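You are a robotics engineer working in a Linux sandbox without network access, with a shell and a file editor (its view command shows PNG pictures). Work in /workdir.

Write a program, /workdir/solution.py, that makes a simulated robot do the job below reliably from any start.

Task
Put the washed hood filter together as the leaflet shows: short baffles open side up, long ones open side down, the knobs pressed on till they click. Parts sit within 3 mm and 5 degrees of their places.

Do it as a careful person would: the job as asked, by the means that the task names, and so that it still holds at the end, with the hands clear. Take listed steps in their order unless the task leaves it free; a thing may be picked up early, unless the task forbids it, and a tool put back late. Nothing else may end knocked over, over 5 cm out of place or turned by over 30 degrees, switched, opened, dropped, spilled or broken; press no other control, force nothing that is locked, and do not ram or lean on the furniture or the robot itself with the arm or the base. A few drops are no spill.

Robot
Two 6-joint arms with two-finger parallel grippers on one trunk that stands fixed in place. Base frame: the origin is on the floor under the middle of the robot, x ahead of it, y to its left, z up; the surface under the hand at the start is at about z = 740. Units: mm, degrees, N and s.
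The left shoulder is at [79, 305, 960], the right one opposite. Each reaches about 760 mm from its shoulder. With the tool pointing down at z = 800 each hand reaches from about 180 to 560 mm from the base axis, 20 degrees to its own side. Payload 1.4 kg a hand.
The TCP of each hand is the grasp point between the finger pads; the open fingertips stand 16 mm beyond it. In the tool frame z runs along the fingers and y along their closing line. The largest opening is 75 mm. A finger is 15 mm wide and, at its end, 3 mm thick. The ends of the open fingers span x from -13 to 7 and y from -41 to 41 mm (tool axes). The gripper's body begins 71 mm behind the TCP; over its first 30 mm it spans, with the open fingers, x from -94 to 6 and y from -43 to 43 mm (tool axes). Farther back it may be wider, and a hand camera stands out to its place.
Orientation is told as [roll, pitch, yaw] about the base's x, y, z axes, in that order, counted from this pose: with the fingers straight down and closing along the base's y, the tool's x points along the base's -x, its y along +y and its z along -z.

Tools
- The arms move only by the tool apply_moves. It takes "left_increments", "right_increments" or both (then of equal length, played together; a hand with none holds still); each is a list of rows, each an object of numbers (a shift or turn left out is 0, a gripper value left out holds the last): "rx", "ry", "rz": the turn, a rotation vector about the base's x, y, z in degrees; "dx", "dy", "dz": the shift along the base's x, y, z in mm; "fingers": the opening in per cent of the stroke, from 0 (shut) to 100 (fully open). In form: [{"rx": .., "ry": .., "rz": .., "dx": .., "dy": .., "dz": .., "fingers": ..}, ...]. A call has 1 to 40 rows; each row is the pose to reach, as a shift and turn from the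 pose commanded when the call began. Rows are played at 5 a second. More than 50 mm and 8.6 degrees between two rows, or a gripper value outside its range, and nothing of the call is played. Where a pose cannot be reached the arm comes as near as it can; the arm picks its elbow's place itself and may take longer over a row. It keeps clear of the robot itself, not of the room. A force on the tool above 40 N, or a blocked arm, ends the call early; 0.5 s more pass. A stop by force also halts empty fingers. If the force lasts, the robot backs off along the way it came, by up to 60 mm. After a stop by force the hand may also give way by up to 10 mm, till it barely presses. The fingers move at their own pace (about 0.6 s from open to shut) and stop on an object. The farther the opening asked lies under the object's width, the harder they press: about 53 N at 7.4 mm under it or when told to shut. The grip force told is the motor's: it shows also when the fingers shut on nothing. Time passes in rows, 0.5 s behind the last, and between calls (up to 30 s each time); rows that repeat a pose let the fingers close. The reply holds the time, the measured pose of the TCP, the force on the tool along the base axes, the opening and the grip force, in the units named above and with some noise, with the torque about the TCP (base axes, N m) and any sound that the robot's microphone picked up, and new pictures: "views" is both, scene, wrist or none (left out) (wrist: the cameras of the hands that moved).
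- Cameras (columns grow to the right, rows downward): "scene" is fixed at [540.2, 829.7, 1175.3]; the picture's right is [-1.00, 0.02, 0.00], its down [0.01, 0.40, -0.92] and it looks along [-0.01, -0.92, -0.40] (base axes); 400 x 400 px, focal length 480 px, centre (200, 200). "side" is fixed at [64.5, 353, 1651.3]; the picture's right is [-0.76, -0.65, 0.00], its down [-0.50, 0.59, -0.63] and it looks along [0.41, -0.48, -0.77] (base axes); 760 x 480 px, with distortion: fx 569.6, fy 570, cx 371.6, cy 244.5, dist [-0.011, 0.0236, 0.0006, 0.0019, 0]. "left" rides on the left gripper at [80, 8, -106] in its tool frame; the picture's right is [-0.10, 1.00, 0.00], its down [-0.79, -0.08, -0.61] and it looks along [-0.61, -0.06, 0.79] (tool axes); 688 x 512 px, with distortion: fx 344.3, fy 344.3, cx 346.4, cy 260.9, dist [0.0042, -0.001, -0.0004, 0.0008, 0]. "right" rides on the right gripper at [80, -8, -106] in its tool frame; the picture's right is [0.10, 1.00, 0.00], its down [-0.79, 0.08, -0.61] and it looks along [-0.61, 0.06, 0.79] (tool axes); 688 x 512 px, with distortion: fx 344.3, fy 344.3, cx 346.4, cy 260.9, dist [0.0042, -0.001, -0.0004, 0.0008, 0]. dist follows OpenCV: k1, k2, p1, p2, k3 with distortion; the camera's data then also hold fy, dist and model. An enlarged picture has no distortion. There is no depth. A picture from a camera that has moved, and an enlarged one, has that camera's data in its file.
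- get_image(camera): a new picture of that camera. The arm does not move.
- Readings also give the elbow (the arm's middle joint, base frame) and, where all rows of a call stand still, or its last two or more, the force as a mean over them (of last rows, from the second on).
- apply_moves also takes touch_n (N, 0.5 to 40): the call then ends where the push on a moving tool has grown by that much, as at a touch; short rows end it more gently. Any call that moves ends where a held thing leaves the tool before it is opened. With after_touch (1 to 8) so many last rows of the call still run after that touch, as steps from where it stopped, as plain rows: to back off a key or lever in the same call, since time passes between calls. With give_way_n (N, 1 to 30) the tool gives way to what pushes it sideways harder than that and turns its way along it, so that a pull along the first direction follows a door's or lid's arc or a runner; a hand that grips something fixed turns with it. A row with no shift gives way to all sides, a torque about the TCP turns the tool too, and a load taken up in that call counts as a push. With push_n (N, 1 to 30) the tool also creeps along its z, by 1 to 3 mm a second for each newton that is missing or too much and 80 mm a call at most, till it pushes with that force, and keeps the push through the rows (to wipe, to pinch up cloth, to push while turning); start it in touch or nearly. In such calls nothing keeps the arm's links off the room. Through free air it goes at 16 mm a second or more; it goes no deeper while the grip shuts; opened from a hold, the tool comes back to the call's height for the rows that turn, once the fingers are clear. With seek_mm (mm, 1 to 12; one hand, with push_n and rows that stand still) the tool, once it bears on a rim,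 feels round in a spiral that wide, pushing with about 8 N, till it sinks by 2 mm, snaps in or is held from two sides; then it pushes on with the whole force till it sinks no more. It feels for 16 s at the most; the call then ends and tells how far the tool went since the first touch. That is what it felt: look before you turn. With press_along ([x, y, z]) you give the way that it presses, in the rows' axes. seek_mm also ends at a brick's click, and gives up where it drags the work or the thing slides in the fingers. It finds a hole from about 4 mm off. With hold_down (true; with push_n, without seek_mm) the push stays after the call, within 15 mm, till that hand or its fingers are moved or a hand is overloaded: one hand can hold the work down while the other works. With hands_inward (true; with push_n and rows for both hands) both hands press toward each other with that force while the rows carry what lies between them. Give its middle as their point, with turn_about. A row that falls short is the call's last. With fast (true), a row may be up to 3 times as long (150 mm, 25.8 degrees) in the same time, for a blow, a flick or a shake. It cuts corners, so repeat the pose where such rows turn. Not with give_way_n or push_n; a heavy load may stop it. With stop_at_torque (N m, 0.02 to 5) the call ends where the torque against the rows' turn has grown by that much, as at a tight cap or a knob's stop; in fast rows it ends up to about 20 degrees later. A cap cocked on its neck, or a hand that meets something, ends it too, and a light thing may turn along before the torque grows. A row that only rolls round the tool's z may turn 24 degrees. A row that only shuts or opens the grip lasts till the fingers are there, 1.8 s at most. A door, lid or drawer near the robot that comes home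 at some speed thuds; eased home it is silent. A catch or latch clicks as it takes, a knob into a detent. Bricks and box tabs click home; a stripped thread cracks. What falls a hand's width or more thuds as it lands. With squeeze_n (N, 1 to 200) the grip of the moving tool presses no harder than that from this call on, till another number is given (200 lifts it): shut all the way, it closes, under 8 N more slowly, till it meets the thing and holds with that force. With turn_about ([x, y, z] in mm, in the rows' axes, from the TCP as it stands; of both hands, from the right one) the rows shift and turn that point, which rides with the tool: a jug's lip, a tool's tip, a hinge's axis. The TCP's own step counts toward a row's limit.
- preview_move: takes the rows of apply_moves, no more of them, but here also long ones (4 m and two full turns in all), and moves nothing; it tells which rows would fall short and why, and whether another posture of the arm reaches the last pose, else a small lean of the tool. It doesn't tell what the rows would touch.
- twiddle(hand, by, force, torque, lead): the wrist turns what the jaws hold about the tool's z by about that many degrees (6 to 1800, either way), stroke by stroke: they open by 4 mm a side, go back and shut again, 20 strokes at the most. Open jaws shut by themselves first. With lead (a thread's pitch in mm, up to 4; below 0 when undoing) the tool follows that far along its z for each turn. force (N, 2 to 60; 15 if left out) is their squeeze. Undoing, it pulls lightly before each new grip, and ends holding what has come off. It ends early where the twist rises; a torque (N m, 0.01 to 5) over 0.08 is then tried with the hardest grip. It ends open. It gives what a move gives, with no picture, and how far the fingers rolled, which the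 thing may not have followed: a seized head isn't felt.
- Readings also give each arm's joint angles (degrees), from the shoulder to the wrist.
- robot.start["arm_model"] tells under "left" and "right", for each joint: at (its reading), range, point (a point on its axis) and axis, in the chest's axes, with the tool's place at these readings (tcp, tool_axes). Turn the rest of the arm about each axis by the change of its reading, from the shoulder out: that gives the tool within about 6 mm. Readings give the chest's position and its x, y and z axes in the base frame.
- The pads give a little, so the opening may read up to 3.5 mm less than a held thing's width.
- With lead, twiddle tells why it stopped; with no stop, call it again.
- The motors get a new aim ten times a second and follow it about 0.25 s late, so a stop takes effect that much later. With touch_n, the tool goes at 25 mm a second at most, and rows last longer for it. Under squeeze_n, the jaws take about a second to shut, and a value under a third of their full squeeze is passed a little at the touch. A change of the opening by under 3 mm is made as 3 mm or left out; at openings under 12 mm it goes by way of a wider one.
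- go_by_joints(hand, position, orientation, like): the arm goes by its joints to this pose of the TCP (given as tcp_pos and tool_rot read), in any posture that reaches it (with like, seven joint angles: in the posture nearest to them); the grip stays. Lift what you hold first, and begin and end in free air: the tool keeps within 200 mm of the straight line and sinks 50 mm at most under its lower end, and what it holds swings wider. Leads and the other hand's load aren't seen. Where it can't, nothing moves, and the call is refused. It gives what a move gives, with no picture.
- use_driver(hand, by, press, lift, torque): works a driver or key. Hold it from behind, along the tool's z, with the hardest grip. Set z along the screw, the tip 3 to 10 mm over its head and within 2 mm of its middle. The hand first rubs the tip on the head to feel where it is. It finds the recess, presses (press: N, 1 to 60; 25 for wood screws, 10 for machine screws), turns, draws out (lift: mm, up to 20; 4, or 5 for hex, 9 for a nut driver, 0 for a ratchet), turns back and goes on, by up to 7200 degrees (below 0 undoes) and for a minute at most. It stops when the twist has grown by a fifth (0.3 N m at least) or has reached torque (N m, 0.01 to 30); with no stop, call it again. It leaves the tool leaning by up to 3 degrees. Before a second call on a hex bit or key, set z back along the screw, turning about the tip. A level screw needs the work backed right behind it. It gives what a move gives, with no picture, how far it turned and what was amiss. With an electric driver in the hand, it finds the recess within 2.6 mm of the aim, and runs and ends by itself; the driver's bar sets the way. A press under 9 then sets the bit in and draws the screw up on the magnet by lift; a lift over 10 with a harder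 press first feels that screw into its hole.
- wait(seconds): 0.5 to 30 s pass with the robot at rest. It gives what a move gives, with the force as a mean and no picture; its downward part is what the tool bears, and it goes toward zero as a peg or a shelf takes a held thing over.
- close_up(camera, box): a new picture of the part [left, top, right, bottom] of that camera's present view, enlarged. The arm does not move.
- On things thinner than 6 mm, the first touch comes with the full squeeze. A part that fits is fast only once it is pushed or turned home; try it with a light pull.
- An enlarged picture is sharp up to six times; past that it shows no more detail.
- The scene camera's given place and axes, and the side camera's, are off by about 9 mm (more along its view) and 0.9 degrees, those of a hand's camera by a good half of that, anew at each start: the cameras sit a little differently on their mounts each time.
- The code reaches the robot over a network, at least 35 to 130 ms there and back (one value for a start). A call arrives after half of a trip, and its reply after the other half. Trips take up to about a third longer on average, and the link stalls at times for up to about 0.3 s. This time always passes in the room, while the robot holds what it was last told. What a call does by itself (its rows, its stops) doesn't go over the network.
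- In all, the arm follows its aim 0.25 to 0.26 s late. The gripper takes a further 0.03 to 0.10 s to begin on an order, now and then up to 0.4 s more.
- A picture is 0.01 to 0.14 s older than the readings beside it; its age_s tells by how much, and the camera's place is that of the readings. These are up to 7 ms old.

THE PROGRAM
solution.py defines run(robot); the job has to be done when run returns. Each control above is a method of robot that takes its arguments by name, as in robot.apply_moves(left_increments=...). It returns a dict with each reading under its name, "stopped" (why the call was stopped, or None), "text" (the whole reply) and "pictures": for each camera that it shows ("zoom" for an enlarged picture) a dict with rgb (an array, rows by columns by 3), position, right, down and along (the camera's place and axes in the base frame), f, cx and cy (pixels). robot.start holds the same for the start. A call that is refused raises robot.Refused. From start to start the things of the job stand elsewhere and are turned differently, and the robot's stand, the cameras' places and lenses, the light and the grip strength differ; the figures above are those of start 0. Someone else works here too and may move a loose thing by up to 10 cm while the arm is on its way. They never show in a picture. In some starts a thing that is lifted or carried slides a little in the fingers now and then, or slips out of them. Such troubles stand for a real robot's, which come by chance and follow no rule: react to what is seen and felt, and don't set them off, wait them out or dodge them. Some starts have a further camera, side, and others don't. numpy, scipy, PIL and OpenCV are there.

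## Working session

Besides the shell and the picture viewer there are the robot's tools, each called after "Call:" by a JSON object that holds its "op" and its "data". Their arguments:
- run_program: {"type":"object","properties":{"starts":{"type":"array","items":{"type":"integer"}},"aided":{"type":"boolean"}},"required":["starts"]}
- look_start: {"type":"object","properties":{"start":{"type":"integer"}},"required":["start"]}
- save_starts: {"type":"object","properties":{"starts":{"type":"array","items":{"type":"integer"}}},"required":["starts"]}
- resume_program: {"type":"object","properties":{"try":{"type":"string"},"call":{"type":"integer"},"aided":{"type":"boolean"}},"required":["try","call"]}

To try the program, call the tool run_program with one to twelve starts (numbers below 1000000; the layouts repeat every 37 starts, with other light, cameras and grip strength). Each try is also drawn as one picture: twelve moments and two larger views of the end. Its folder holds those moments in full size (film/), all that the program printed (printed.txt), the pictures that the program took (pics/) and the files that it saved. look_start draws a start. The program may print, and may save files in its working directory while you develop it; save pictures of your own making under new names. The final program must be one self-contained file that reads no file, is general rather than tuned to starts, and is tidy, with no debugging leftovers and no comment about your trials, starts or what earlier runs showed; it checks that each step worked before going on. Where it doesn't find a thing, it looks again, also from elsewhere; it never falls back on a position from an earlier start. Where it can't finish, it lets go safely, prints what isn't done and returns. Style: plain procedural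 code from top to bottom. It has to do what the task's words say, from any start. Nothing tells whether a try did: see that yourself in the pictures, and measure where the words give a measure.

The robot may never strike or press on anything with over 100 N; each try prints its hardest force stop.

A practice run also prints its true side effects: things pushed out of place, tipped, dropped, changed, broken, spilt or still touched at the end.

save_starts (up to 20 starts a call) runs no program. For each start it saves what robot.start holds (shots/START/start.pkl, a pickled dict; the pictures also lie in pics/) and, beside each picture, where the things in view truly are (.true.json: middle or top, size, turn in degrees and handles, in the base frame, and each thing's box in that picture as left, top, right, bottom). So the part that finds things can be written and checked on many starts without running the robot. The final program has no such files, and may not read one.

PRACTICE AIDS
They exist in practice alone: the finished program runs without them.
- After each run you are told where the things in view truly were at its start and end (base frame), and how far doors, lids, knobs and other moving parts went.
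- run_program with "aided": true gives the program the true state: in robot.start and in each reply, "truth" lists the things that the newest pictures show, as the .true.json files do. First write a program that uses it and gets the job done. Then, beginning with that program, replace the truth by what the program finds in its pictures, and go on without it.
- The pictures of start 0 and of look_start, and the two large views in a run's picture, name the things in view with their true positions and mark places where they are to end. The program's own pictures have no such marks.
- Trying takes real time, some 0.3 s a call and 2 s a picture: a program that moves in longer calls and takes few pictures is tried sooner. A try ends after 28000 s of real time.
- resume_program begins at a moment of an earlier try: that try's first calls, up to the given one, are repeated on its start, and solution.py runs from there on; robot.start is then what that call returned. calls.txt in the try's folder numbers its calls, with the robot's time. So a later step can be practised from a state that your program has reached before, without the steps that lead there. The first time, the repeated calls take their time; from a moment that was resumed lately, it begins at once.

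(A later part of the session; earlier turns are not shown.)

```bash
cd /workdir; cat src/a_geometry.py src/b_vision.py
```

```text
"""Puts the hood filter together: short baffles, long baffles, clamp bars, knobs.

The hand cameras fit edge models of the frame and the parts. A Kalman filter turns these fits into
the poses of the things and into a correction of each arm's readings. Parts that one arm cannot
carry all the way are set down where the other arm reaches them. Units: mm, degrees, N.
"""
from types import SimpleNamespace as Record

import cv2
import numpy as np
from numpy.linalg import inv, norm
from scipy.spatial import ConvexHull

HANDS = ("left", "right")
SIDE = {"left": 1, "right": -1}
OTHER = {"left": "right", "right": "left"}
REST_Z = 744.0      # things on the trays and on the mat stand at this height
SAFE_Z = 825.0      # nothing carried goes lower than this on its way
PITCH = 52.06       # from one baffle to the next
STUD_X, STUD_Y = 88.7, 132.2


# ---------------------------------------------------------------- poses

def pose(shift=(0, 0, 0), turn=(0, 0, 0)):
    T = np.eye(4)
    T[:3, :3] = cv2.Rodrigues(np.radians(np.asarray(turn, float)))[0]
    T[:3, 3] = shift
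    return T


def spin(x=0, y=0, z=0):
    return pose(turn=(x, y, z))


def twist(d):
    return pose(d[:3], d[3:])


def turn_of(R):
    return np.degrees(cv2.Rodrigues(np.ascontiguousarray(R[:3, :3]))[0].ravel())


def between(A, B):
    """Shift and turn from A to B, in the axes of A."""
    D = inv(A) @ B
    return np.r_[D[:3, 3], turn_of(D)]


def apply(T, points):
    return np.asarray(points, float) @ T[:3, :3].T + T[:3, 3]


def raised(T, height):
    return pose((0, 0, height)) @ T


def heading(T):
    return np.degrees(np.arctan2(T[1, 0], T[0, 0]))


def leaning(lean):
    """The tool pointing down, its fingers leaning toward +x and closing along y."""
    return spin(y=180 - lean)


# ---------------------------------------------------------------- shapes

def solid(points):
    """A convex body: its corners, its face planes, and its edges with the two face normals."""
    hull = ConvexHull(points)
    eq = hull.equations
    edges = [np.r_[hull.points[np.delete(corners, k)].ravel(), eq[i, :3], eq[j, :3]]
             for i, corners in enumerate(hull.simplices) for k, j in enumerate(hull.neighbors[i])
             if j > i and eq[i, :3] @ eq[j, :3] < 0.99999]
    planes = eq[np.unique(np.round(eq, 4) + 0.0, axis=0, return_index=True)[1]]
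    return Record(points=hull.points[hull.vertices], planes=planes, edges=np.array(edges))


def block(*layers):
    return solid([(x, y, z) for x0, x1, y0, y1, z in layers for x in (x0, x1) for y in (y0, y1)])


def box(x0, x1, y0, y1, z0, z1):
    return block((x0, x1, y0, y1, z0), (x0, x1, y0, y1, z1))


def circle(radius, z):
    a = np.arange(24) * np.pi / 12
    return np.c_[radius * np.cos(a), radius * np.sin(a), np.full(24, z)]


def lathe(T, *rings):
    return solid(apply(T, np.vstack([circle(radius, z) for radius, z in rings])))


def hole(x, radius, z):
    """The edges round the top of a hole."""
    a = circle(radius, z) + (x, 0, 0)
    b = np.roll(a, 1, axis=0)
    return np.c_[a, b, np.tile((0, 0, 1), (24, 1)), ((x, 0, z) - (a + b) / 2) / radius]


def depth_in(solids, points):
    """How deep each point lies in the nearest body; below zero outside."""
    return np.max([-(points @ s.planes[:, :3].T + s.planes[:, 3]).max(1) for s in solids], axis=0)


def shape(solids, step, more_edges=()):
    """Bodies together with points spread along their outer edges."""
    edges = np.vstack([s.edges for s in solids] + list(more_edges))
    length = norm(edges[:, 3:6] - edges[:, :3], axis=1)
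    count = np.ceil(length / step).astype(int)
    part = np.concatenate([(np.arange(n) + 0.5) / n for n in count])[:, None]
    edges, length, count = (np.repeat(a, count, axis=0) for a in (edges, length, count))
    run, n1, n2 = edges[:, 3:6] - edges[:, :3], edges[:, 6:9], edges[:, 9:]
    points = edges[:, :3] + part * run
    weight = np.minimum(1, length / count / (0.7 * step))
    on_top = np.maximum(n1[:, 2:], n2[:, 2:]) > 0.5
    weight *= np.where(on_top[:, 0], 1, 0.6)
    inward = on_top * np.sign(n1[:, 2:] - n2[:, 2:]) * (n1 - n2)
    keep = (depth_in(solids, points + 0.2 * n1 - 0.1 * n2) < 0) & (depth_in(solids, points + 0.2 * n2 - 0.1 * n1) < 0)
    corners = np.vstack([s.points for s in solids])
    return Record(solids=solids, points=points[keep], along=(run / length[:, None])[keep], n1=n1[keep],
                  n2=n2[keep], inward=inward[keep], weight=weight[keep],
                  low=corners.min(0), high=corners.max(0))


def frame_shape():
    solids = []
    for s in (-1, 1):
        rail = (-79.4, 79.4, s * 121.8, s * 142)
        wall = (s * 97.3, s * 100.5, -122.1, 122.1)
        solids += [block((*rail, 0), (*rail, 14.8), (-79.4, 79.4, s * 123.7, s * 140.3, 18.3)),
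                   block((*wall, 0), (*wall, 16), (s * 98, s * 99.8, -122.1, 122.1, 19.2)),
                   box(s * 64.1, s * 98, -122.1, 122.1, 0, 3.5),
                   box(s * 81.3, s * 98, -122.1, 122.1, 1, 7.2)]
        for t in (-1, 1):
            solids += [box(s * 79.4, s * 100.5, t * 122.1, t * 142, 0, 22.7),
                       lathe(pose((s * STUD_X, t * STUD_Y, 0)), (2.95, 20), (2.95, 37), (1.95, 38))]
        for y in PITCH * np.arange(-1.5, 2):
            tooth = (s * 66.1, s * 81.1, y - 8.2, y + 8.2)
            seat = (s * 81.7, s * 97.5, y - 14.3, y + 14.3)
            solids += [block((*tooth, 1), (*tooth, 11.1), (s * 66.1, s * 81.1, y - 5.4, y + 5.4, 16)),
                       block((*seat, 2), (*seat, 17.1), (s * 82.7, s * 96, y - 11.9, y + 11.9, 21))]
    return shape(solids, 4)


def channel(half, web):
    """A baffle of this half length, its flat side beginning at the height web."""
    return shape([box(-half, half, -15.5, 15.5, web, web + 1.4)]
                 + [box(-half, half, s * 15.5, s * 16.85, 0, 12.85) for s in (-1, 1)], 3)


def bar_shape():
    solids = [box(-141, 141, -8.85, 8.85, 0, 5.5),
              lathe(pose((0, 0, 33.5), (0, 90, 0)), (2.8, -41), (2.8, 41))]
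    solids += [lathe(pose((x, 0, 0)), (2.8, 4), (2.8, 29.5)) for x in (-45, 45)]
    return shape(solids, 3, [hole(x, 4, 5.5) for x in (-STUD_Y, STUD_Y)])


def finger_solids(width):
    """The outer ends of the fingers, in the tool's axes."""
    corners = [(6, 0, 16), (-6.5, 0, 16), (6, 1.9, 16), (-6.5, 1.9, 16),
               (6.5, 1.8, -40), (6.5, 15.4, -40), (-54.8, 1.8, -40), (-54.8, 1.9, -40)]
    return [solid([(x, s * (width / 2 + y), z) for x, y, z in corners]) for s in (-1, 1)]


def hand_solids(width):
    """A generous outline of the gripper, in the tool's axes."""
    corners = [(7, 0, 16), (-8, 0, 16), (7, 3, 16), (-8, 3, 16),
               (7, 0, -71), (7, 28, -71), (-94, 0, -71), (-94, 10, -71)]
    fingers = [solid([(x, s * (width / 2 + y), z) for x, y, z in corners]) for s in (-1, 1)]
    return fingers + [box(-94, 8, -55, 55, -105, -60), box(-80, -8, -36, 36, -240, -100)]


# Loose parts have their origin in the middle of their foot and their length along x.
SHAPES = {
    "frame": frame_shape(),
    "short": channel(80, 0),
    "long": channel(95.5, 11.45),
    "bar": bar_shape(),
    "knob": shape([lathe(pose(), (8.75, 0), (8.75, 10.7)),
                   lathe(pose(), (8.75, 9.7), (11, 12), (11, 17.8), (5, 19.8))], 2),
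}

# Where the parts belong, in the frame's axes and in the order of the leaflet.
PLACES = {
    "short": [pose((0, k * PITCH, 3.5)) for k in range(-2, 3)],
    "long": [pose((0, (k + 0.5) * PITCH, 9.6)) for k in range(-2, 2)],
    "bar": [pose((s * STUD_X, 0, 22.7), (0, 0, 90)) for s in (-1, 1)],
    "knob": [pose((s * STUD_X, t * STUD_Y, 28.2)) for s in (-1, 1) for t in (-1, 1)],
}


# ---------------------------------------------------------------- the arms

LINKS = np.array([(0, 0, 0), (20, 0, 0), (0, 0, 264), (245, 0, 60), (74, 0, 0), (0, 0, 0)], float)
AXES = np.array([(0, 0, 1), (0, 1, 0), (0, 1, 0), (0, 1, 0), (0, 0, 1), (1, 0, 0)], float)
FLANGE = pose((166.4, 0, -44), (0, 90, 0))
FOREARM, FOREARM_BEND = np.hypot(245, 60), np.degrees(np.arctan2(245, 60))
LOWEST = np.array([-140, -88, 16 - FOREARM_BEND, -88, -88, -118])
HIGHEST = np.array([140, 118, 85, 88, 88, 118])
MASSES = [(1.4, (0, 0, 132)), (1.0, (122, 0, 30)), (0.45, (37, 0, 0)), (0.4, (35, 0, 0)), (0.8, (70, 0, 0))]
FRICTION = np.array([0.1, 0.38, 0.15, 0.1, 0.17, 0.16])   # a joint trails its command by this much


def shoulder(hand):
    return np.array([60, 300 * SIDE[hand], 960.0])


def links(hand, q):
    frames = [pose(shoulder(hand))]
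    for link, axis, angle in zip(LINKS, AXES, q):
        frames.append(frames[-1] @ pose(link, axis * angle))
    return frames[1:]


def forward(hand, q):
    return links(hand, q)[-1] @ FLANGE


def joints_for(hand, T):
    """The joint angles for a tool pose. Out of reach, the elbow comes out straight."""
    wrist = T @ inv(FLANGE)
    x, y, z = wrist[:3, 3] - shoulder(hand)
    base = np.arctan2(y, x)
    R = spin(z=-np.degrees(base)) @ wrist
    pitch = np.arctan2(-R[2, 0], R[0, 0])
    out, up = np.hypot(x, y) - 20 - 74 * np.cos(pitch), z + 74 * np.sin(pitch)
    bend = np.arccos(np.clip((out ** 2 + up ** 2 - 264 ** 2 - FOREARM ** 2) / (528 * FOREARM), -1, 1))
    upper = np.arctan2(out, up) - np.arctan2(FOREARM * np.sin(bend), 264 + FOREARM * np.cos(bend))
    elbow = bend - np.radians(FOREARM_BEND)
    return np.degrees([base, upper, elbow, pitch - upper - elbow,
                       np.arcsin(np.clip(R[1, 0], -1, 1)), np.arctan2(-R[1, 2], R[1, 1])])


def gravity_torques(hand, q):
    frames = links(hand, q)
    torques, mass, moment = np.zeros(6), 0, np.zeros(3)
    for j in range(5, 0, -1):
        kg, centre = MASSES[j - 1]
        mass, moment = mass + kg, moment + kg * apply(frames[j], centre)
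        arm, axis = moment - mass * frames[j][:3, 3], frames[j][:3, :3] @ AXES[j]
        torques[j] = 0.0098 * (axis[1] * arm[0] - axis[0] * arm[1])
    return torques


def read_tool(reply, hand):
    roll, pitch, yaw = reply[hand + "_tool_rot"]
    return pose(reply[hand + "_tcp_pos"], (0, 0, yaw)) @ spin(y=pitch) @ spin(x=roll) @ leaning(0)


# ---------------------------------------------------------------- fitting shapes to a picture

def shot_of(picture):
    """A picture without its distortion, ready for finding edges."""
    f, centre = picture["f"], np.array([picture["cx"], picture["cy"]]) - 0.5
    lens = [np.array([[f, 0, centre[0]], [0, fy, centre[1]], [0, 0, 1]]) for fy in (picture.get("fy", f), f)]
    maps = cv2.initUndistortRectifyMap(lens[0], np.array(picture.get("dist", [0] * 5), float), None, lens[1],
                                       picture["rgb"].shape[1::-1], cv2.CV_32F)
    rgb = cv2.remap(picture["rgb"], *maps, cv2.INTER_CUBIC, borderMode=cv2.BORDER_REPLICATE)
    tone = cv2.GaussianBlur(np.log(rgb.astype(np.float32) + 25), (0, 0), 0.7)
    return Record(rgb=rgb, f=f, centre=centre, size=np.array(rgb.shape[1::-1]), tone=tone,
                  grey=np.clip((0.6 - np.ptp(tone, axis=2)) / 0.25, 0.02, 1))


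def pixels(shot, points):
    return shot.centre + shot.f * points[:, :2] / np.maximum(points[:, 2:], 1)


def in_picture(shot, points):
    u = pixels(shot, points)
    return (points[:, 2] > 15) & (u > 3).all(1) & (u < shot.size - 4).all(1)


def behind(solids, T, points, grow):
    """Which points the bodies at T hide; T and the points are in the camera's axes."""
    back = inv(T)
    rays, hidden = points @ back[:3, :3].T, np.zeros(len(points), bool)
    for s in solids:
        slope = s.planes[:, :3] @ rays.T + 1e-9
        t = -(s.planes @ back[:, 3] - grow)[:, None] / slope
        hidden |= np.where(slope < 0, t, 0).max(0, initial=0) < np.where(slope > 0, t, 1).min(0, initial=1)
    return hidden


def visible(shot, form, T, screens):
    """The edge points that show. Screens are (bodies, pose, margin) that may stand before them."""
    points, rays = apply(T, form.points), form.points - inv(T)[:3, 3]
    front1, front2 = np.sum(rays * form.n1, 1) < 0, np.sum(rays * form.n2, 1) < 0
    crease = front1 & (np.sum(form.n1 * form.n2, 1) < 0.9)
    index = np.flatnonzero(((front1 != front2) | crease) & in_picture(shot, points))
    for solids, place, grow in list(screens) + [(form.solids, T, -0.15)]:
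        index = index[~behind(solids, place, points[index], grow)]
    return index


def edges_of(shot, form, T, index, prior):
    """Where these edge points lie in the picture, and how they move across the edge with the pose."""
    points, along = apply(T, form.points[index]), form.along[index] @ T[:3, :3].T
    depth = points[:, 2:]
    tangent = along[:, :2] - points[:, :2] * along[:, 2:] / depth
    length = norm(tangent, axis=1, keepdims=True) + 1e-9
    tangent /= length
    normal = tangent[:, ::-1] * (-1, 1)
    slope = (np.c_[normal, -np.sum(normal * points[:, :2], 1)[:, None] / depth] * shot.f / depth) @ T[:3, :3]
    J = np.c_[slope, np.radians(np.cross(form.points[index], slope))]
    weight = form.weight[index] * np.minimum(1, length * shot.f / depth)[:, 0]
    leverage = weight * np.sum(J @ inv((J.T * weight) @ J + 30 * inv(prior)) * J, 1)
    return Record(at=pixels(shot, points), tangent=tangent, normal=normal, J=J, weight=weight,
                  inward=np.sign(np.sum(slope * form.inward[index], 1))[:, None],
                  share=(weight / weight.sum() + leverage / leverage.sum()) / 2)


def contrast(shot, edges, reach):
    """The strength of the picture's edges, every half pixel across each of the shape's edges.

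    Where the shape has a top face, an edge counts only as far as that side of it is grey.
    """
    def sample(image, across, along):
        u = (edges.at + along * edges.tangent)[:, None] + across[..., None] * edges.normal[:, None]
        return cv2.remap(image, np.float32(u), None, cv2.INTER_LINEAR, borderMode=cv2.BORDER_REPLICATE)

    across = np.arange(-reach - 0.5, reach + 0.6, 0.5)
    tone = sum(sample(shot.tone, across, k) for k in range(-2, 3)) / 5
    grey = np.where(edges.inward, sample(shot.grey, across[1:-1] + 2 * edges.inward, 0), 1)
    return norm(tone[:, 2:] - tone[:, :-2], axis=2), grey


def rough_fit(shot, form, T, prior, screens, seed):
    """The best of many poses drawn round T."""
    random = np.random.default_rng(seed)
    edges = edges_of(shot, form, T, random.permutation(visible(shot, form, T, screens))[:500], prior)
    spread = np.sqrt(np.sum(edges.J @ prior * edges.J, 1))
    reach = int(np.clip(3 * np.percentile(spread, 95), 8, 60))
    strength, grey = contrast(shot, edges, reach)
    strength = np.float32(grey * strength / (strength + 0.08))
    tries = random.normal(size=(4000, 6)) @ np.linalg.cholesky(prior).T
    for blur in np.geomspace(reach / 6, 0.8, 7):
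        ridge = cv2.GaussianBlur(strength, (0, 1), 2 * blur) - cv2.GaussianBlur(strength, (0, 1), 8 * blur)
        ridge[:, [0, -1]] = 0
        column = np.clip(np.rint(2 * (tries @ edges.J.T + reach)), 0, 4 * reach).astype(int)
        score = ridge[np.arange(len(ridge)), column] @ edges.share
        score = score / max(score.max(), 1e-6) - 0.01 * np.sum(tries @ inv(prior) * tries, 1)
        best = tries[np.argsort(-score)[:50]]
        near = inv((edges.J.T * edges.share) @ edges.J / (0.6 * blur) ** 2 + 4 * inv(prior))
        tries = np.vstack([best, np.repeat(best, 20, 0) + random.normal(size=(1000, 6)) @ np.linalg.cholesky(near).T])
    return T @ twist(best[0])


def fine_fit(shot, form, T, expected, prior, screens):
    """Draws the shape's edges onto the picture's. Gives the pose, a score, and the pose's covariance."""
    for reach, widths in ((6, np.geomspace(3, 1.2, 8)), (4, (1.2, 1, 0.8, 0.7, 0.6, 0.6))):
        index = visible(shot, form, T, screens)
        if len(index) < 12:
            return Record(pose=T, score=0, covariance=prior)
        edges = edges_of(shot, form, T, index, prior)
        strength, grey = contrast(shot, edges, reach)
        a, b, c = strength[:, :-2], strength[:, 1:-1], strength[:, 2:]
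        vertex = np.clip(0.5 * (a - c) / np.minimum(a - 2 * b + c, -1e-9), -0.5, 0.5)
        offset = 0.5 * (np.arange(1, 4 * reach) + vertex) - reach
        clear = np.maximum(b - 0.012, 0) * ((b > a) & (b >= c))
        clear = grey[:, 1:-1] * clear / (clear + 0.04)
        step, gone = np.zeros(6), between(expected, T)
        for width in widths:
            miss = offset - (edges.J @ step)[:, None]
            match = clear * np.exp(-0.5 * (miss / width) ** 2)
            total = match.sum(1) + 1e-9
            weighted = edges.J.T * edges.weight * total / (total + 0.25) / (2 * width) ** 2
            covariance = inv(weighted @ edges.J + inv(prior))
            step += covariance @ (weighted @ (np.sum(match * miss, 1) / total) - inv(prior) @ (step + gone))
        T = T @ twist(step)
    return Record(pose=T, score=(clear * np.exp(-0.5 * miss ** 2)).max(1) @ edges.share, covariance=covariance)


def fit(shot, form, T, prior, screens=()):
    if len(visible(shot, form, T, screens)) < 12:
        return Record(pose=T, score=0, covariance=prior)
    starts = [T] + [rough_fit(shot, form, T, prior, screens, seed) for seed in range(2)]
    fits = [fine_fit(shot, form, start, T, 4 * prior, screens) for start in starts]
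    return max(fits, key=lambda f: f.score - 0.006 * between(T, f.pose) @ inv(prior) @ between(T, f.pose))


def camera_mount(reply, hand):
    """Where the camera sits on the tool, measured from the fingertips in its own picture."""
    picture = reply["pictures"][hand]
    left, _, right = np.linalg.svd(np.c_[picture["right"], picture["down"], picture["along"]])
    camera = pose(picture["position"])
    camera[:3, :3] = left @ right
    tips = shape(finger_solids(reply[hand + "_width"]), 2)
    tips.weight *= np.clip((tips.points[:, 2] + 30) / 30, 1e-3, 1)
    prior = np.diag(np.square([4, 4, 5, 0.08, 0.08, 0.08]))
    return inv(fit(shot_of(picture), tips, inv(camera) @ read_tool(reply, hand), prior).pose)


# ---------------------------------------------------------------- spotting things by their colour

CELL = 2.5
GRID = np.stack(np.meshgrid(np.arange(170, 830, CELL), np.arange(-650, 700, CELL), indexing="ij"), -1)
SHOWS_AT = {"frame": 14, "short": 7, "long": 12.8, "bar": 5.5, "knob": 14}   # height of the face seen from above
SURE = {"frame": 0.45, "short": 0.82, "long": 0.82, "bar": 0.8, "knob": 0.78}


def zones(kind, x, y):
    """The parts of a thing's outline seen from above: those on it and those round it."""
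    x, y, (length, width, _) = np.abs(x), np.abs(y), SHAPES[kind].high
    if kind == "knob":
        return [np.hypot(x, y) < 9], [np.abs(np.hypot(x, y) - 22) < 4]
    if kind == "frame":
        return ([(np.abs(x - 83) < 13) & (y < 125), (np.abs(y - 132) < 7) & (x < 90)],
                [(x < 52) & (y < 108), (np.abs(x - 116) < 8) & (y < 140), (np.abs(y - 157) < 8) & (x < 100)])
    on = y < width - 3
    return ([on & (x < length - 3), on & (np.abs(x - length + 9) < 6)],
            [(np.abs(y - width - 9) < 4) & (x < length), on & (np.abs(x - length - 9) < 6)])


def stencil(kind, yaw):
    half = int(norm(SHAPES[kind].high[:2]) / CELL) + 10
    x, y = np.mgrid[-half:half + 1, -half:half + 1] * CELL
    c, s = np.cos(np.radians(yaw)), np.sin(np.radians(yaw))
    on, around = zones(kind, c * x + s * y, c * y - s * x)
    return [np.float32(sum(z / z.sum() for z in group) / len(group) / 2) for group in (on, around)]


def from_above(shot, camera, height, screens):
    """The picture laid onto a level plane: how metallic and how dark each cell is, zero where unseen."""
    points = apply(inv(camera), np.c_[GRID.reshape(-1, 2), np.full(GRID.size // 2, height)])
    seen = in_picture(shot, points) & (norm(points, axis=1) < 2.0 * (camera[2, 3] - height))
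    for solids, place, grow in screens:
        seen[seen] = ~behind(solids, place, points[seen], grow)
    u = pixels(shot, points).reshape(GRID.shape).astype(np.float32)
    rgb = cv2.remap(cv2.GaussianBlur(shot.rgb, (0, 0), 1), u, None, cv2.INTER_LINEAR) + np.float32(1)
    seen, light = seen.reshape(GRID.shape[:2]), rgb.max(2)
    dark = np.clip((0.55 - light / (np.median(light[seen]) if seen.any() else 255)) / 0.1, -1, 1)
    metal = np.minimum(np.clip((rgb.min(2) / light - 0.68) / 0.08, -1, 1), -dark)
    return np.float32(metal * seen), np.float32(dark * seen)


def spot(shot, camera, kind, screens):
    """Level poses at which the picture shows something like this kind of thing, each with a score."""
    metal, dark = from_above(shot, camera, REST_Z + SHOWS_AT[kind], screens)
    yaws = [0] if kind == "knob" else np.arange(-90, 90, 2 if kind == "bar" else 4)
    scores = []
    for yaw in yaws:
        on, around = stencil(kind, yaw)
        layers = [(dark, on), (np.maximum(dark, metal), -around)] if kind == "knob" else [(metal, on - around)]
        scores.append(sum(cv2.filter2D(a, -1, k, borderType=cv2.BORDER_CONSTANT) for a, k in layers))
    best, which, found = np.max(scores, 0), np.argmax(scores, 0), []
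    while best.max() > SURE[kind] and len(found) < 8:
        cell = np.unravel_index(best.argmax(), best.shape)
        found.append((best[cell], kind, pose((*GRID[cell], REST_Z), (0, 0, yaws[which[cell]]))))
        best[norm(GRID - GRID[cell], axis=2) < 24] = 0
    return found


# ---------------------------------------------------------------- what is known, and how well

# An arm's error: its base's pose, its joints' zeros, their sag and play under weight, and its tool's pose.
ARM_SPREAD = np.r_[4, 4, 4, 0.6, 0.6, 0.6, [1.5] * 6, [0.15] * 6, [0.2] * 6, 3, 3, 3, 1.5, 1.5, 1.5]
ARM_DRIFT = np.r_[[0] * 24, 0.5, 0.5, 0.5, 0.1, 0.1, 0.1]    # what 200 mm of travel add to it
ARM_RATTLE = 0.12 * (np.arange(30) == 6)                     # no weight takes up the first joint's play
LYING = (15, 15, 0.3, 0.2, 0.1, 6)
GOOD_FIT = 0.42


def begin(robot):
    kinds = ["frame"] + [kind for kind, places in PLACES.items() for _ in places]
    things = [Record(kind=kind, form=SHAPES[kind], pose=None, holder=None, place=None,
                     slot=np.arange(6) + 60 + 6 * i) for i, kind in enumerate(kinds)]
    arms = {hand: Record(slot=np.arange(30) + 30 * i, mount=camera_mount(robot.start, hand), slack=np.zeros(6),
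                         owed=np.zeros(6), last_look=read_tool(robot.start, hand)) for i, hand in enumerate(HANDS)}
    spread = np.r_[ARM_SPREAD, ARM_SPREAD, np.ones(6 * len(things))]
    return Record(robot=robot, reply=robot.start, arms=arms, things=things, frame=things[0],
                  state=np.zeros(len(spread)), covariance=np.diag(spread ** 2))


def joints(job, hand):
    return joints_for(hand, read_tool(job.reply, hand))


def tool(job, hand, q=None, state=None):
    """The true pose of the tool at these readings of the joints."""
    q = joints(job, hand) if q is None else q
    base, zero, sag, play, tip = (job.state if state is None else state)[job.arms[hand].slot].reshape(5, 6)
    root, torques = pose(shoulder(hand)), gravity_torques(hand, q)
    q = q + zero + sag * torques + play * np.tanh(torques / 0.1)
    return root @ twist(base) @ inv(root) @ forward(hand, q) @ twist(tip)


def aim(job, hand, T):
    """The readings of the joints at which the tool truly is at T."""
    q = joints_for(hand, T)
    for _ in range(2):
        q = joints_for(hand, forward(hand, q) @ inv(tool(job, hand, q)) @ T)
    return q


def camera(job, hand, state=None):
    return tool(job, hand, state=state) @ job.arms[hand].mount


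def where(job, thing, state=None):
    """A thing's pose in the base frame. The pose of a held thing is kept in its tool's axes."""
    own = thing.pose if state is None else thing.pose @ twist(state[thing.slot])
    return tool(job, thing.holder, state=state) @ own if thing.holder else own


def suppose(job, thing, T, spread, holder=None):
    """Forgets what was known about a thing's pose and starts anew from T."""
    thing.pose, thing.holder = T, holder
    job.covariance[thing.slot] = job.covariance[:, thing.slot] = 0
    doubt(job, thing, spread)


def doubt(job, thing, spread):
    job.covariance[thing.slot, thing.slot] += np.square(spread)


def known(job):
    return [thing for thing in job.things if thing.pose is not None]


def photo(job, hand):
    arm, now = job.arms[hand], read_tool(job.reply, hand)
    travel = min(norm(between(arm.last_look, now) * (1, 1, 1, 3, 3, 3)) / 200 + 0.05, 2)
    job.covariance[arm.slot, arm.slot] += travel * ARM_DRIFT ** 2 + ARM_RATTLE ** 2
    arm.last_look = now
    shot = shot_of(job.robot.get_image(camera=hand)["pictures"][hand])
    shot.hand = hand
    return shot


def hands_in(job, shot):
    back = inv(camera(job, shot.hand))
    return [(hand_solids(job.reply[hand + "_width"]), back @ tool(job, hand), 1.5) for hand in HANDS]


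def track(job, shot, thing, leeway=30, least=GOOD_FIT):
    """Looks for a thing where it is expected, at most about leeway beside that, and learns from it."""
    def view(state):
        return inv(camera(job, shot.hand, state)) @ where(job, thing, state)

    expected, J = view(job.state), np.zeros((6, len(job.state)))
    for i in np.r_[thing.slot, job.arms[shot.hand].slot, job.arms[thing.holder or shot.hand].slot]:
        J[:, i] = between(expected, view(job.state + 0.01 * (np.arange(len(job.state)) == i))) / 0.01
    ray = np.r_[inv(expected)[:3, 3], 0, 0, 0]
    blur = np.diag(np.square([0.15, 0.15, 0.15, 0.1, 0.1, 0.1]))
    blur += np.outer(ray, ray) * (0.002 if thing is job.frame else 0.005) ** 2
    spread = J @ job.covariance @ J.T
    beside = np.diag([1, 1, 1, 0, 0, 1.5]) - np.outer(ray, ray) / (ray @ ray)
    prior = inv(inv(spread + 4 * blur) + beside / leeway ** 2)
    back = inv(camera(job, shot.hand))
    screens = hands_in(job, shot) + [(other.form.solids, back @ where(job, other), 0.7)
                                     for other in known(job) if other is not thing]
    found = fit(shot, thing.form, expected, prior, screens)
    surprise, total = between(expected, found.pose), spread + found.covariance + blur
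    if found.score < least or surprise @ inv(total) @ surprise > 45:
        return False
    gain = job.covariance @ J.T @ inv(total)
    job.state += gain @ surprise
    job.covariance -= gain @ total @ gain.T
    for other in known(job):
        other.pose = other.pose @ twist(job.state[other.slot])
        job.state[other.slot] = 0
    return True


def recognise(job, shot, kinds):
    """Enters the loose things of these kinds that a picture shows. Gives those that it saw."""
    screens, seen = hands_in(job, shot), []
    spots = [s for kind in kinds for s in spot(shot, camera(job, shot.hand), kind, screens)]
    for _, kind, T in sorted(spots, key=lambda s: -s[0]):
        under = [thing for thing in known(job) if not thing.holder and covers(thing, T[:3, 3])]
        free = [thing for thing in job.things if thing.kind == kind and thing.pose is None]
        thing = (under + free + [None])[0]
        if thing is None or thing.kind != kind or thing.place is not None or any(thing is s for s in seen):
            continue
        before = thing.pose
        if before is None or not track(job, shot, thing):
            suppose(job, thing, T, LYING if kind != "knob" else LYING[:5] + (0.1,))
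            if not track(job, shot, thing, leeway=3, least=0.55):
                thing.pose = before
                continue
        seen.append(thing)
    return seen


def covers(thing, point, margin=8):
    """Whether a point lies over or under a thing that is not held."""
    local = apply(inv(thing.pose), (point[0], point[1], thing.pose[2, 3]))
    return bool((np.abs(local[:2]) < thing.form.high[:2] + margin).all())
```

```bash
cd /workdir; cat src/c_motion.py src/d_job.py
```

```text
# ---------------------------------------------------------------- moving

BODY = hand_solids(75)[2:] + [solid(apply(pose((86, 0, -114), (0, -37, 0)), box(-14, 14, -22, 22, -14, 14).points))]
BODY_POINTS = np.vstack([s.points for s in BODY])
BALLS = np.array([(0, 0, -15, 45), (-45, 0, -80, 65), (-44, 0, -160, 55), (-44, 0, -230, 50), (80, 0, -110, 40)])
TIP_POINTS = np.array([(x, y, 16) for x in (-6.5, 6.5) for y in (-20, 20)])


def row_for(start, T, opening):
    names = ("dx", "dy", "dz", "rx", "ry", "rz")
    row = dict(zip(names, map(float, np.r_[T[:3, 3] - start[:3, 3], turn_of(T @ inv(start))])))
    return row if opening is None else dict(row, fingers=opening / 0.75)


def send(job, hand, rows, **options):
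    job.reply = job.robot.apply_moves(**{hand + "_increments": rows}, **options)
    return job.reply["stopped"] is None


def move(job, hand, poses, opening=None, **options):
    """Goes through these true poses, leading each joint by its friction. False if it was stopped."""
    arm = job.arms[hand]
    path = [joints(job, hand) + arm.owed]
    for T in poses:
        q = np.clip(aim(job, hand, T), LOWEST, HIGHEST)
        way = [forward(hand, p) for p in np.linspace(path[-1], q, 5)]
        steps = np.array([between(A, B) for A, B in zip(way, way[1:])])
        count = 4 * max(norm(steps[:, :3], axis=1).max() / 32, norm(steps[:, 3:], axis=1).max() / 5.8)
        path += list(np.linspace(path[-1], q, int(count) + 2)[1:])
    arm.owed = np.zeros(6)
    for first in range(1, len(path), 40):
        start, slack, rows = forward(hand, path[first - 1]), arm.slack, []
        for before, q in zip(path[first - 1:], path[first:first + 40]):
            arm.slack = np.clip(arm.slack + 4 * (q - before), -FRICTION, FRICTION)
            rows.append(row_for(start, forward(hand, q + arm.slack - slack), opening))
        if not send(job, hand, rows, **options):
            return False
    # Where something held the arm back, its command now lies ahead of it.
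    short = norm(between(forward(hand, path[-1]), read_tool(job.reply, hand))[:3])
    arm.owed = (path[-1] - joints(job, hand)) * max(0, 1 - 4 / (short + 1e-6))
    return True


def straight(A, B, step=10):
    d = between(A, B)
    count = int(norm(d[:3]) / step) + 1
    return [A @ twist(d * (i + 1) / count) for i in range(count)]


def settle(job, hand, T, tolerance, tries=4):
    """Moves straight to T and corrects until the readings agree. False if it was stopped."""
    for _ in range(tries):
        off = between(T, tool(job, hand))
        size = norm(off * (1, 1, 1, 1.5, 1.5, 1.5))
        if size < tolerance:
            break
        if not move(job, hand, straight(tool(job, hand), T @ twist(off * min(0.4, 0.7 / size)))):
            return False
    return True


def set_fingers(job, hand, opening, **options):
    return send(job, hand, [{"fingers": opening / 0.75}] * 2, **options)


def held_by(job, hand):
    return next((thing for thing in known(job) if thing.holder == hand), None)


def at_safe_height(job, hand, T):
    thing, points = held_by(job, hand), [BODY_POINTS, TIP_POINTS]
    if thing:
        points.append(apply(thing.pose, thing.form.points))
    return raised(T, max(0, SAFE_Z - apply(T, np.vstack(points))[:, 2].min()))


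def travel(job, hand, T, opening=None):
    """Goes up, over everything on the table, and down to T."""
    start = tool(job, hand)
    over = [at_safe_height(job, hand, P) for P in (start, T)]
    way = [at_safe_height(job, hand, tool(job, hand, q)) for q in np.linspace(*(aim(job, hand, P) for P in over), 5)]
    return move(job, hand, straight(start, over[0], 25) + way[1:] + straight(over[1], T, 20), opening)


def park(job, hand):
    T = pose((300, 380 * SIDE[hand], 930)) @ leaning(10)
    if norm(between(tool(job, hand), T)) > 90:
        travel(job, hand, T)


# ---------------------------------------------------------------- choosing poses

def strain(job, hand, T):
    """How near a pose takes an arm to the ends of its joints; infinite beyond them."""
    q = joints_for(hand, T)
    if (np.minimum(q - LOWEST, HIGHEST - q) < (-6, -6, -17, -6, -6, -6)).any():
        return np.inf
    q = aim(job, hand, T)
    margin = np.minimum(q - LOWEST, HIGHEST - q)
    return np.sum((12 / margin) ** 2) if margin.min() > 2.5 else np.inf


def obstacles(job, but, T):
    """Points on the other things near T."""
    points = np.vstack([apply(where(job, thing), thing.form.points) for thing in known(job) if thing is not but])
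    distance = norm(points - T[:3, 3], axis=1)
    return np.vstack([points[:1], points[::2][distance[::2] < 90], points[::5][distance[::5] < 260]])


def crowding(T, points, fingers):
    """A price for how close the gripper at T comes to the table and to these points."""
    local = apply(inv(T), points)
    room = min(apply(T, BODY_POINTS)[:, 2].min() - REST_Z - 6, -depth_in(BODY, local).max())
    return (np.inf if room < 3 else (6 / room) ** 2) + 6 * np.clip(depth_in(fingers, local).max() + 1, 0, 5)


def gap(A, B):
    """About how far apart two grippers are."""
    a, b = apply(A, BALLS[:, :3]), apply(B, BALLS[:, :3])
    return (norm(a[:, None] - b, axis=2) - BALLS[:, 3] - BALLS[:, 3:]).min()


def view_pose(job, hand, point, distance, swing=0):
    """A pose from which the hand's camera sees the point clear of the fingers and of the other hand."""
    x, y, _ = point - shoulder(hand)
    options, other = [], tool(job, OTHER[hand])
    for lean in range(-20, 45, 5):
        for more in (0, 40, 80, 130):
            T = spin(z=np.degrees(np.arctan2(y, x)) + swing) @ leaning(lean)
            T[:3, 3] = point - apply(T @ job.arms[hand].mount, (distance + more) * np.array([0, -0.29, 0.96]))
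            T = at_safe_height(job, hand, T)
            price = min(strain(job, hand, T), 99 - lean) + (lean + 20) / 30 + more / 20
            options.append((price + max(0, 35 - gap(T, other)), T))
    return min(options, key=lambda option: option[0])[1]


OPENING = {"short": 22, "long": 50, "bar": 28, "knob": 42}    # on the way to a part
WIDTH = {"short": 1.4, "long": 33.2, "bar": 5.6, "knob": 22}  # of what is gripped
RELEASE = {"short": 13, "long": 41, "bar": 20, "knob": 36}


def tip_depth(lean):
    """How far the fingers' lowest corner lies under the TCP."""
    return 16 * np.cos(np.radians(lean)) + 6.5 * np.abs(np.sin(np.radians(lean)))


def grasps(kind):
    """The ways to hold a part, as (price, pose of the tool in the part's axes)."""
    if kind == "knob":
        return [(0.03 * abs(lean - 20), pose((0, 0, 14)) @ leaning(lean) @ pose((0, 0, -7)))
                for lean in (10, 20, 30, 38, 44, 49, 54)]
    if kind == "bar":
        return [((abs(roll) / 50) ** 2 + abs(lean - 10) / 25 + abs(x) / 15,
                 pose((x, 0, 33.5), (roll, 0, 0)) @ leaning(lean) @ pose((0, 0, -7)))
                for roll in (-60, -52, -42, -28, 0, 28, 42, 52, 60) for lean in (-20, -5, 10, 25) for x in (-20, 0, 20)]
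    return [(abs(lean - 15) / 30 + abs(offset - 25) / 30,
             pose((-offset - 11 * np.sin(np.radians(lean)), wall, 4 + tip_depth(lean))) @ leaning(lean))
            for lean in (0, 10, 20, 28, 35, 40) for offset in (0, 25, 40, 50)
            for wall in ((-16.2, 16.2) if kind == "short" else (0,))]


def likenesses(kind):
    """The turns that leave a part looking the same."""
    return [spin(z=angle) for angle in range(0, 360, 15 if kind == "knob" else 180)]


def reaches(job, hand, thing, T, opening):
    """For each grasp: the price of holding the part at T, and the best way round for it."""
    points, result = obstacles(job, thing, T), []
    fingers = [solid(np.vstack([a.points, b.points]))
               for a, b in zip(finger_solids(WIDTH[thing.kind]), finger_solids(opening))]
    for _, grasp in grasps(thing.kind):
        best = (np.inf, T)
        for turned in (T @ S for S in likenesses(thing.kind)):
            price = strain(job, hand, turned @ grasp)
            if price < best[0]:
                price = max(price, strain(job, hand, raised(turned @ grasp, 45))) + crowding(turned @ grasp, points, fingers)
                best = min(best, (price, turned), key=lambda option: option[0])
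        result.append(best)
    return result


def carry_plan(hand, thing, start, picks, drops):
    prices = [grasp[0] + pick[0] + drop[0] for grasp, pick, drop in zip(grasps(thing.kind), picks, drops)]
    i = int(np.argmin(prices))
    return Record(price=prices[i], hand=hand, grasp=inv(start) @ picks[i][1] @ grasps(thing.kind)[i][1],
                  goal=drops[i][1] @ inv(picks[i][1]) @ start, final=True)


def rests(job, thing, place):
    """Free spots where one hand can leave a part for the other."""
    if thing.kind in ("short", "long"):
        spots = [job.frame.pose @ P for P in PLACES[thing.kind] if P is not place and abs(P[1, 3]) < 90]
        others = [other for other in known(job) if other.kind == thing.kind and other is not thing]
    else:
        spots = [T @ pose((x, 0, 0)) for T in job.vacated for x in (-60, 0, 60)] if thing.kind == "knob" else []
        others = [other for other in known(job) if other is not thing and other.kind != "frame"]
    return [T for T in spots if not any(covers(other, T[:3, 3]) for other in others)]


def route(job, thing, start, place):
    """The first leg of the cheapest way from start to the place, priced as a whole."""
    narrow = RELEASE[thing.kind]
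    goal = job.frame.pose @ place
    picks = {hand: reaches(job, hand, thing, start, OPENING[thing.kind] - 4) for hand in HANDS}
    drops = {hand: reaches(job, hand, thing, goal, narrow) for hand in HANDS}
    plans = [carry_plan(hand, thing, start, picks[hand], drops[hand]) for hand in HANDS]
    if min(plan.price for plan in plans) > 5:
        for rest in rests(job, thing, place):
            stops = {hand: reaches(job, hand, thing, rest, narrow) for hand in HANDS}
            for hand in HANDS:
                plan = carry_plan(hand, thing, start, picks[hand], stops[hand])
                plan.price += 2 + carry_plan(OTHER[hand], thing, rest, stops[OTHER[hand]], drops[OTHER[hand]]).price
                plan.final = False
                plans.append(plan)
    return min(plans, key=lambda plan: plan.price)


# ---------------------------------------------------------------- looking round

def look_at(job, hand, point, distance, kinds, swing=0):
    park(job, OTHER[hand])
    travel(job, hand, view_pose(job, hand, np.array([point[0], point[1], REST_Z + 10]), distance, swing), 75)
    shot = photo(job, hand)
    if job.frame.pose is not None and "frame" not in kinds:
        track(job, shot, job.frame)
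    return recognise(job, shot, kinds)


def survey(job):
    """Finds the frame, learns both arms' errors from it, and finds the parts."""
    for hand in HANDS:
        for point in ((560, 40), (540, 140), (540, -60), (450, 40), (640, 40)):
            if look_at(job, hand, point if job.frame.pose is None else job.frame.pose[:2, 3], 330, ["frame"]):
                break
        else:
            return False
        x, y = job.frame.pose[:2, 3]
        look_at(job, hand, (x, y), 230, ["frame"], 25 * SIDE[hand])
        look_at(job, hand, (x - 190, y), 300, list(PLACES), 15 * SIDE[hand])
        for ahead in (400, 490, 590):
            look_at(job, hand, (ahead, y + 350 * SIDE[hand]), 320, list(PLACES))
    for thing in job.things:
        if thing.pose is None:
            alike = [other.pose[:3, 3] for other in known(job) if other.kind == thing.kind]
            search(job, thing, np.mean(alike, axis=0) if alike else job.frame.pose[:3, 3])
    return True


def search(job, thing, near):
    """Looks for a part that is not where it was expected, from near to far."""
    thing.pose = thing.holder = thing.place = None
    points = [(x, y) for x in (330, 460, 590) for y in range(-480, 560, 170)]
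    for point in [near[:2]] + sorted(points, key=lambda p: norm(p - near[:2])):
        look_at(job, "left" if point[1] > 0 else "right", point, 300, [thing.kind])
        if thing.pose is not None:
            return True
    return False


def sense(job, hand, *things):
    shot = photo(job, hand)
    return [track(job, shot, thing) for thing in things]


# ---------------------------------------------------------------- handling parts

def sight(job, hand, thing):
    """Finds a lying part again from close by."""
    shot = photo(job, hand)
    track(job, shot, job.frame)
    return track(job, shot, thing)


def pick(job, hand, thing, grasp):
    park(job, OTHER[hand])
    travel(job, hand, raised(thing.pose @ grasp, 50), OPENING[thing.kind])
    for height in (16, 0):
        doubt(job, thing, (2, 2, 0, 0, 0, 0.5))
        if not sight(job, hand, thing):
            search(job, thing, thing.pose[:3, 3])
            return False
        settle(job, hand, raised(thing.pose @ grasp, height), 1.5, 3)
    set_fingers(job, hand, 0)
    if not holds(job, hand, thing):
        let_go(job, hand, thing)
        return False
    if thing.kind == "bar":
        job.vacated.append(thing.pose)
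    slip = between(grasp, inv(thing.pose) @ tool(job, hand)) * (1, 0, 1, 0, 1, 0)
    suppose(job, thing, inv(grasp @ twist(slip)), (1.5, 1, 1.5, 1.5, 1.5, 1.2 if thing.kind != "knob" else 0.1), hand)
    return True


def let_go(job, hand, thing):
    """Opens the fingers a little and draws them up and back, to where the camera sees the part."""
    if thing.holder:
        suppose(job, thing, where(job, thing), (1.5, 1.5, 2, 2, 1, 1))
    set_fingers(job, hand, RELEASE[thing.kind])
    over = raised(tool(job, hand), 35)
    back = -45 * np.r_[(over @ job.arms[hand].mount)[:2, 2], 0]
    move(job, hand, straight(tool(job, hand), over) + [at_safe_height(job, hand, pose(back) @ over)])


def holds(job, hand, thing):
    width = job.reply[hand + "_width"]
    return width > 0.3 and abs(width + 0.5 - WIDTH[thing.kind]) < 2.5


def line_up(job, hand, thing, goal, height, observer):
    """Brings the held part this high over its goal, which is given in the frame's axes."""
    for _ in range(5):
        if not holds(job, hand, thing):
            return False
        seen = [all(sense(job, eye, job.frame, thing)) for eye in (hand, observer) if eye]
        if not any(seen):
            doubt(job, thing, (6, 1, 3, 2, 6, 1))
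            continue
        target = raised(job.frame.pose @ goal, height)
        off = between(target, where(job, thing))
        if norm(off[:2]) < 1.2 and -1.5 < off[2] < 5 and abs(off[5]) < 0.5:
            return True
        settle(job, hand, raised(target, np.clip(off[2] - 1, 0, 2.5)) @ inv(thing.pose), 1.1, 2)
    return any(seen)


def lower(job, hand, thing, T):
    """Lowers the held part to T. True if it got there."""
    goal = T @ inv(thing.pose)
    move(job, hand, straight(tool(job, hand), goal, 5))
    if 2 < tool(job, hand)[2, 3] - goal[2, 3] < 7:
        move(job, hand, [raised(tool(job, hand), goal[2, 3] - tool(job, hand)[2, 3])])
    return tool(job, hand)[2, 3] - goal[2, 3] < 4.5


def press(job, hand):
    """Presses straight down. True if the knob clicked."""
    send(job, hand, [{"dz": 0.0}] * 15, push_n=26, press_along=[0, 0, -1], seek_mm=3)
    return "click" in job.reply["text"]


def put(job, hand, thing, goal, final):
    """Sets the held part down at goal. True if it then lies there."""
    goal = inv(job.frame.pose) @ goal
    inside = covers(job.frame, (job.frame.pose @ goal)[:3, 3])
    height = ({"bar": 42, "knob": 42}.get(thing.kind, 26) - goal[2, 3]) if inside else 12
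    observer = OTHER[hand] if thing.kind == "bar" else None
    travel(job, hand, raised(job.frame.pose @ goal, height + 12) @ inv(thing.pose))
    if observer:
        end = min(apply(job.frame.pose @ goal, [(x, 0, 15) for x in (-110, 110)]), key=lambda p: -p[1] * SIDE[observer])
        travel(job, observer, view_pose(job, observer, end, 250), 75)
    clicked = False
    inward = -1.4 * np.sign(goal[1, 3]) if thing.kind == "short" and abs(goal[1, 3]) > 90 else 0
    for x, y in ((0, 0), (0, 0), (-1.3, 0), (1.3, 0), (0, -1.3), (0, 1.3)):
        aimed = pose((x, y + inward, 0)) @ goal
        if not line_up(job, hand, thing, aimed, height, observer) and not holds(job, hand, thing):
            search(job, thing, where(job, thing)[:3, 3])
            return False
        if thing.kind == "knob" and final:
            lower(job, hand, thing, raised(job.frame.pose @ aimed, 8))
            clicked = press(job, hand)
            if clicked:
                break
        elif lower(job, hand, thing, job.frame.pose @ aimed):
            break
        move(job, hand, straight(tool(job, hand), raised(job.frame.pose @ aimed, height + 8) @ inv(thing.pose)))
        doubt(job, thing, (1, 0.3, 1, 1, 2, 0.5))
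    let_go(job, hand, thing)
    suppose(job, thing, job.frame.pose @ goal, (1.5, 1.5, 1.5, 2, 1.2, 0.7 if thing.kind != "knob" else 0.1))
    doubt(job, job.frame, (0.5, 0.5, 0, 0, 0, 0.2))
    if not sight(job, hand, thing):
        search(job, thing, thing.pose[:3, 3])
        return False
    off = between(job.frame.pose @ goal, thing.pose)
    return (np.abs(off) < (2.7, 2.7, 2.5, 7, 2.5, 3)).all() and (clicked or thing.kind != "knob" or not final)


def drag_plan(job, thing, place):
    """The cheapest way to draw a far baffle nearer with the tips of the open fingers."""
    start = min((thing.pose @ spin(z=90) @ S for S in likenesses(thing.kind)), key=lambda T: -T[0, 0])
    points, fingers, hooks = obstacles(job, thing, thing.pose), finger_solids(72), []
    for hand in HANDS:
        for lean in (20, 30, 36, 42, 46):
            slope = np.tan(np.radians(lean))
            wall = -15.5 if thing.kind == "short" else 17
            corner = pose((wall + 6 + 8 * slope, 0, 5)) @ leaning(lean) @ pose((-6.5, 0, -16))
            T = start @ corner
            hooks.append((strain(job, hand, T) + crowding(T, points, fingers) + lean / 40, hand, inv(thing.pose) @ T))
    price, hand, hook = min(hooks, key=lambda option: option[0])
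    pulls = [-distance * start[:3, 0] for distance in (40, 70, 100, 130)]
    prices = [route(job, thing, pose(pull) @ thing.pose, place).price + norm(pull) / 60 for pull in pulls]
    return Record(price=min(price, 50) + min(prices) + 2, hand=hand, hook=hook, pull=pulls[int(np.argmin(prices))])


def drag(job, thing, plan):
    hand = plan.hand
    park(job, OTHER[hand])
    travel(job, hand, raised(thing.pose @ plan.hook, 50), 72)
    for height in (18, 0):
        doubt(job, thing, (2, 2, 0, 0, 0, 0.5))
        if not sight(job, hand, thing):
            return search(job, thing, thing.pose[:3, 3])
        settle(job, hand, raised(thing.pose @ plan.hook, height), 1.5, 3)
    start = thing.pose @ plan.hook
    for part in np.linspace(0, 1 + 6 / norm(plan.pull), 2 + int(norm(plan.pull) / 45))[1:]:
        move(job, hand, straight(tool(job, hand), pose(part * plan.pull) @ start, 12))
    move(job, hand, straight(tool(job, hand), raised(pose(-4 * plan.pull / norm(plan.pull)) @ tool(job, hand), 50)))
    moved = pose(plan.pull) @ thing.pose
    suppose(job, thing, moved, LYING)
    return search(job, thing, moved[:3, 3])


def fill(job, kind, place):
    """Brings a part of this kind to the place. True once it is seen to sit there."""
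    for _ in range(8):
        loose = [thing for thing in job.things if thing.kind == kind and thing.place is None]
        thing = min(loose, key=lambda t: 1e4 if t.pose is None else t.pose[0, 3] - 1e3 * covers(job.frame, t.pose[:3, 3]))
        if thing.pose is None and not search(job, thing, job.frame.pose[:3, 3]):
            return False
        plan = route(job, thing, thing.pose, place)
        if plan.price > 8 and kind in ("short", "long") and not covers(job.frame, thing.pose[:3, 3]):
            pull = drag_plan(job, thing, place)
            if pull.price < plan.price:
                drag(job, thing, pull)
                continue
        if plan.price == np.inf:
            return False
        goal = inv(job.frame.pose) @ plan.goal
        if pick(job, plan.hand, thing, plan.grasp) and put(job, plan.hand, thing, job.frame.pose @ goal, plan.final) and plan.final:
            thing.place = place
            return True
    return False


def run(robot):
    job = begin(robot)
    job.vacated = []
    if not survey(job):
        print("Not done: the filter frame was not found.")
        return
    for kind, places in PLACES.items():
        supply = np.mean([t.pose[:3, 3] for t in known(job) if t.kind == kind] or [np.zeros(3)], axis=0)
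        for place in sorted(places, key=lambda P: -norm((job.frame.pose @ P)[:3, 3] - supply)):
            if not fill(job, kind, place):
                print("Not done:", kind, place[:3, 3])
                return
    for hand in HANDS:
        park(job, hand)
```

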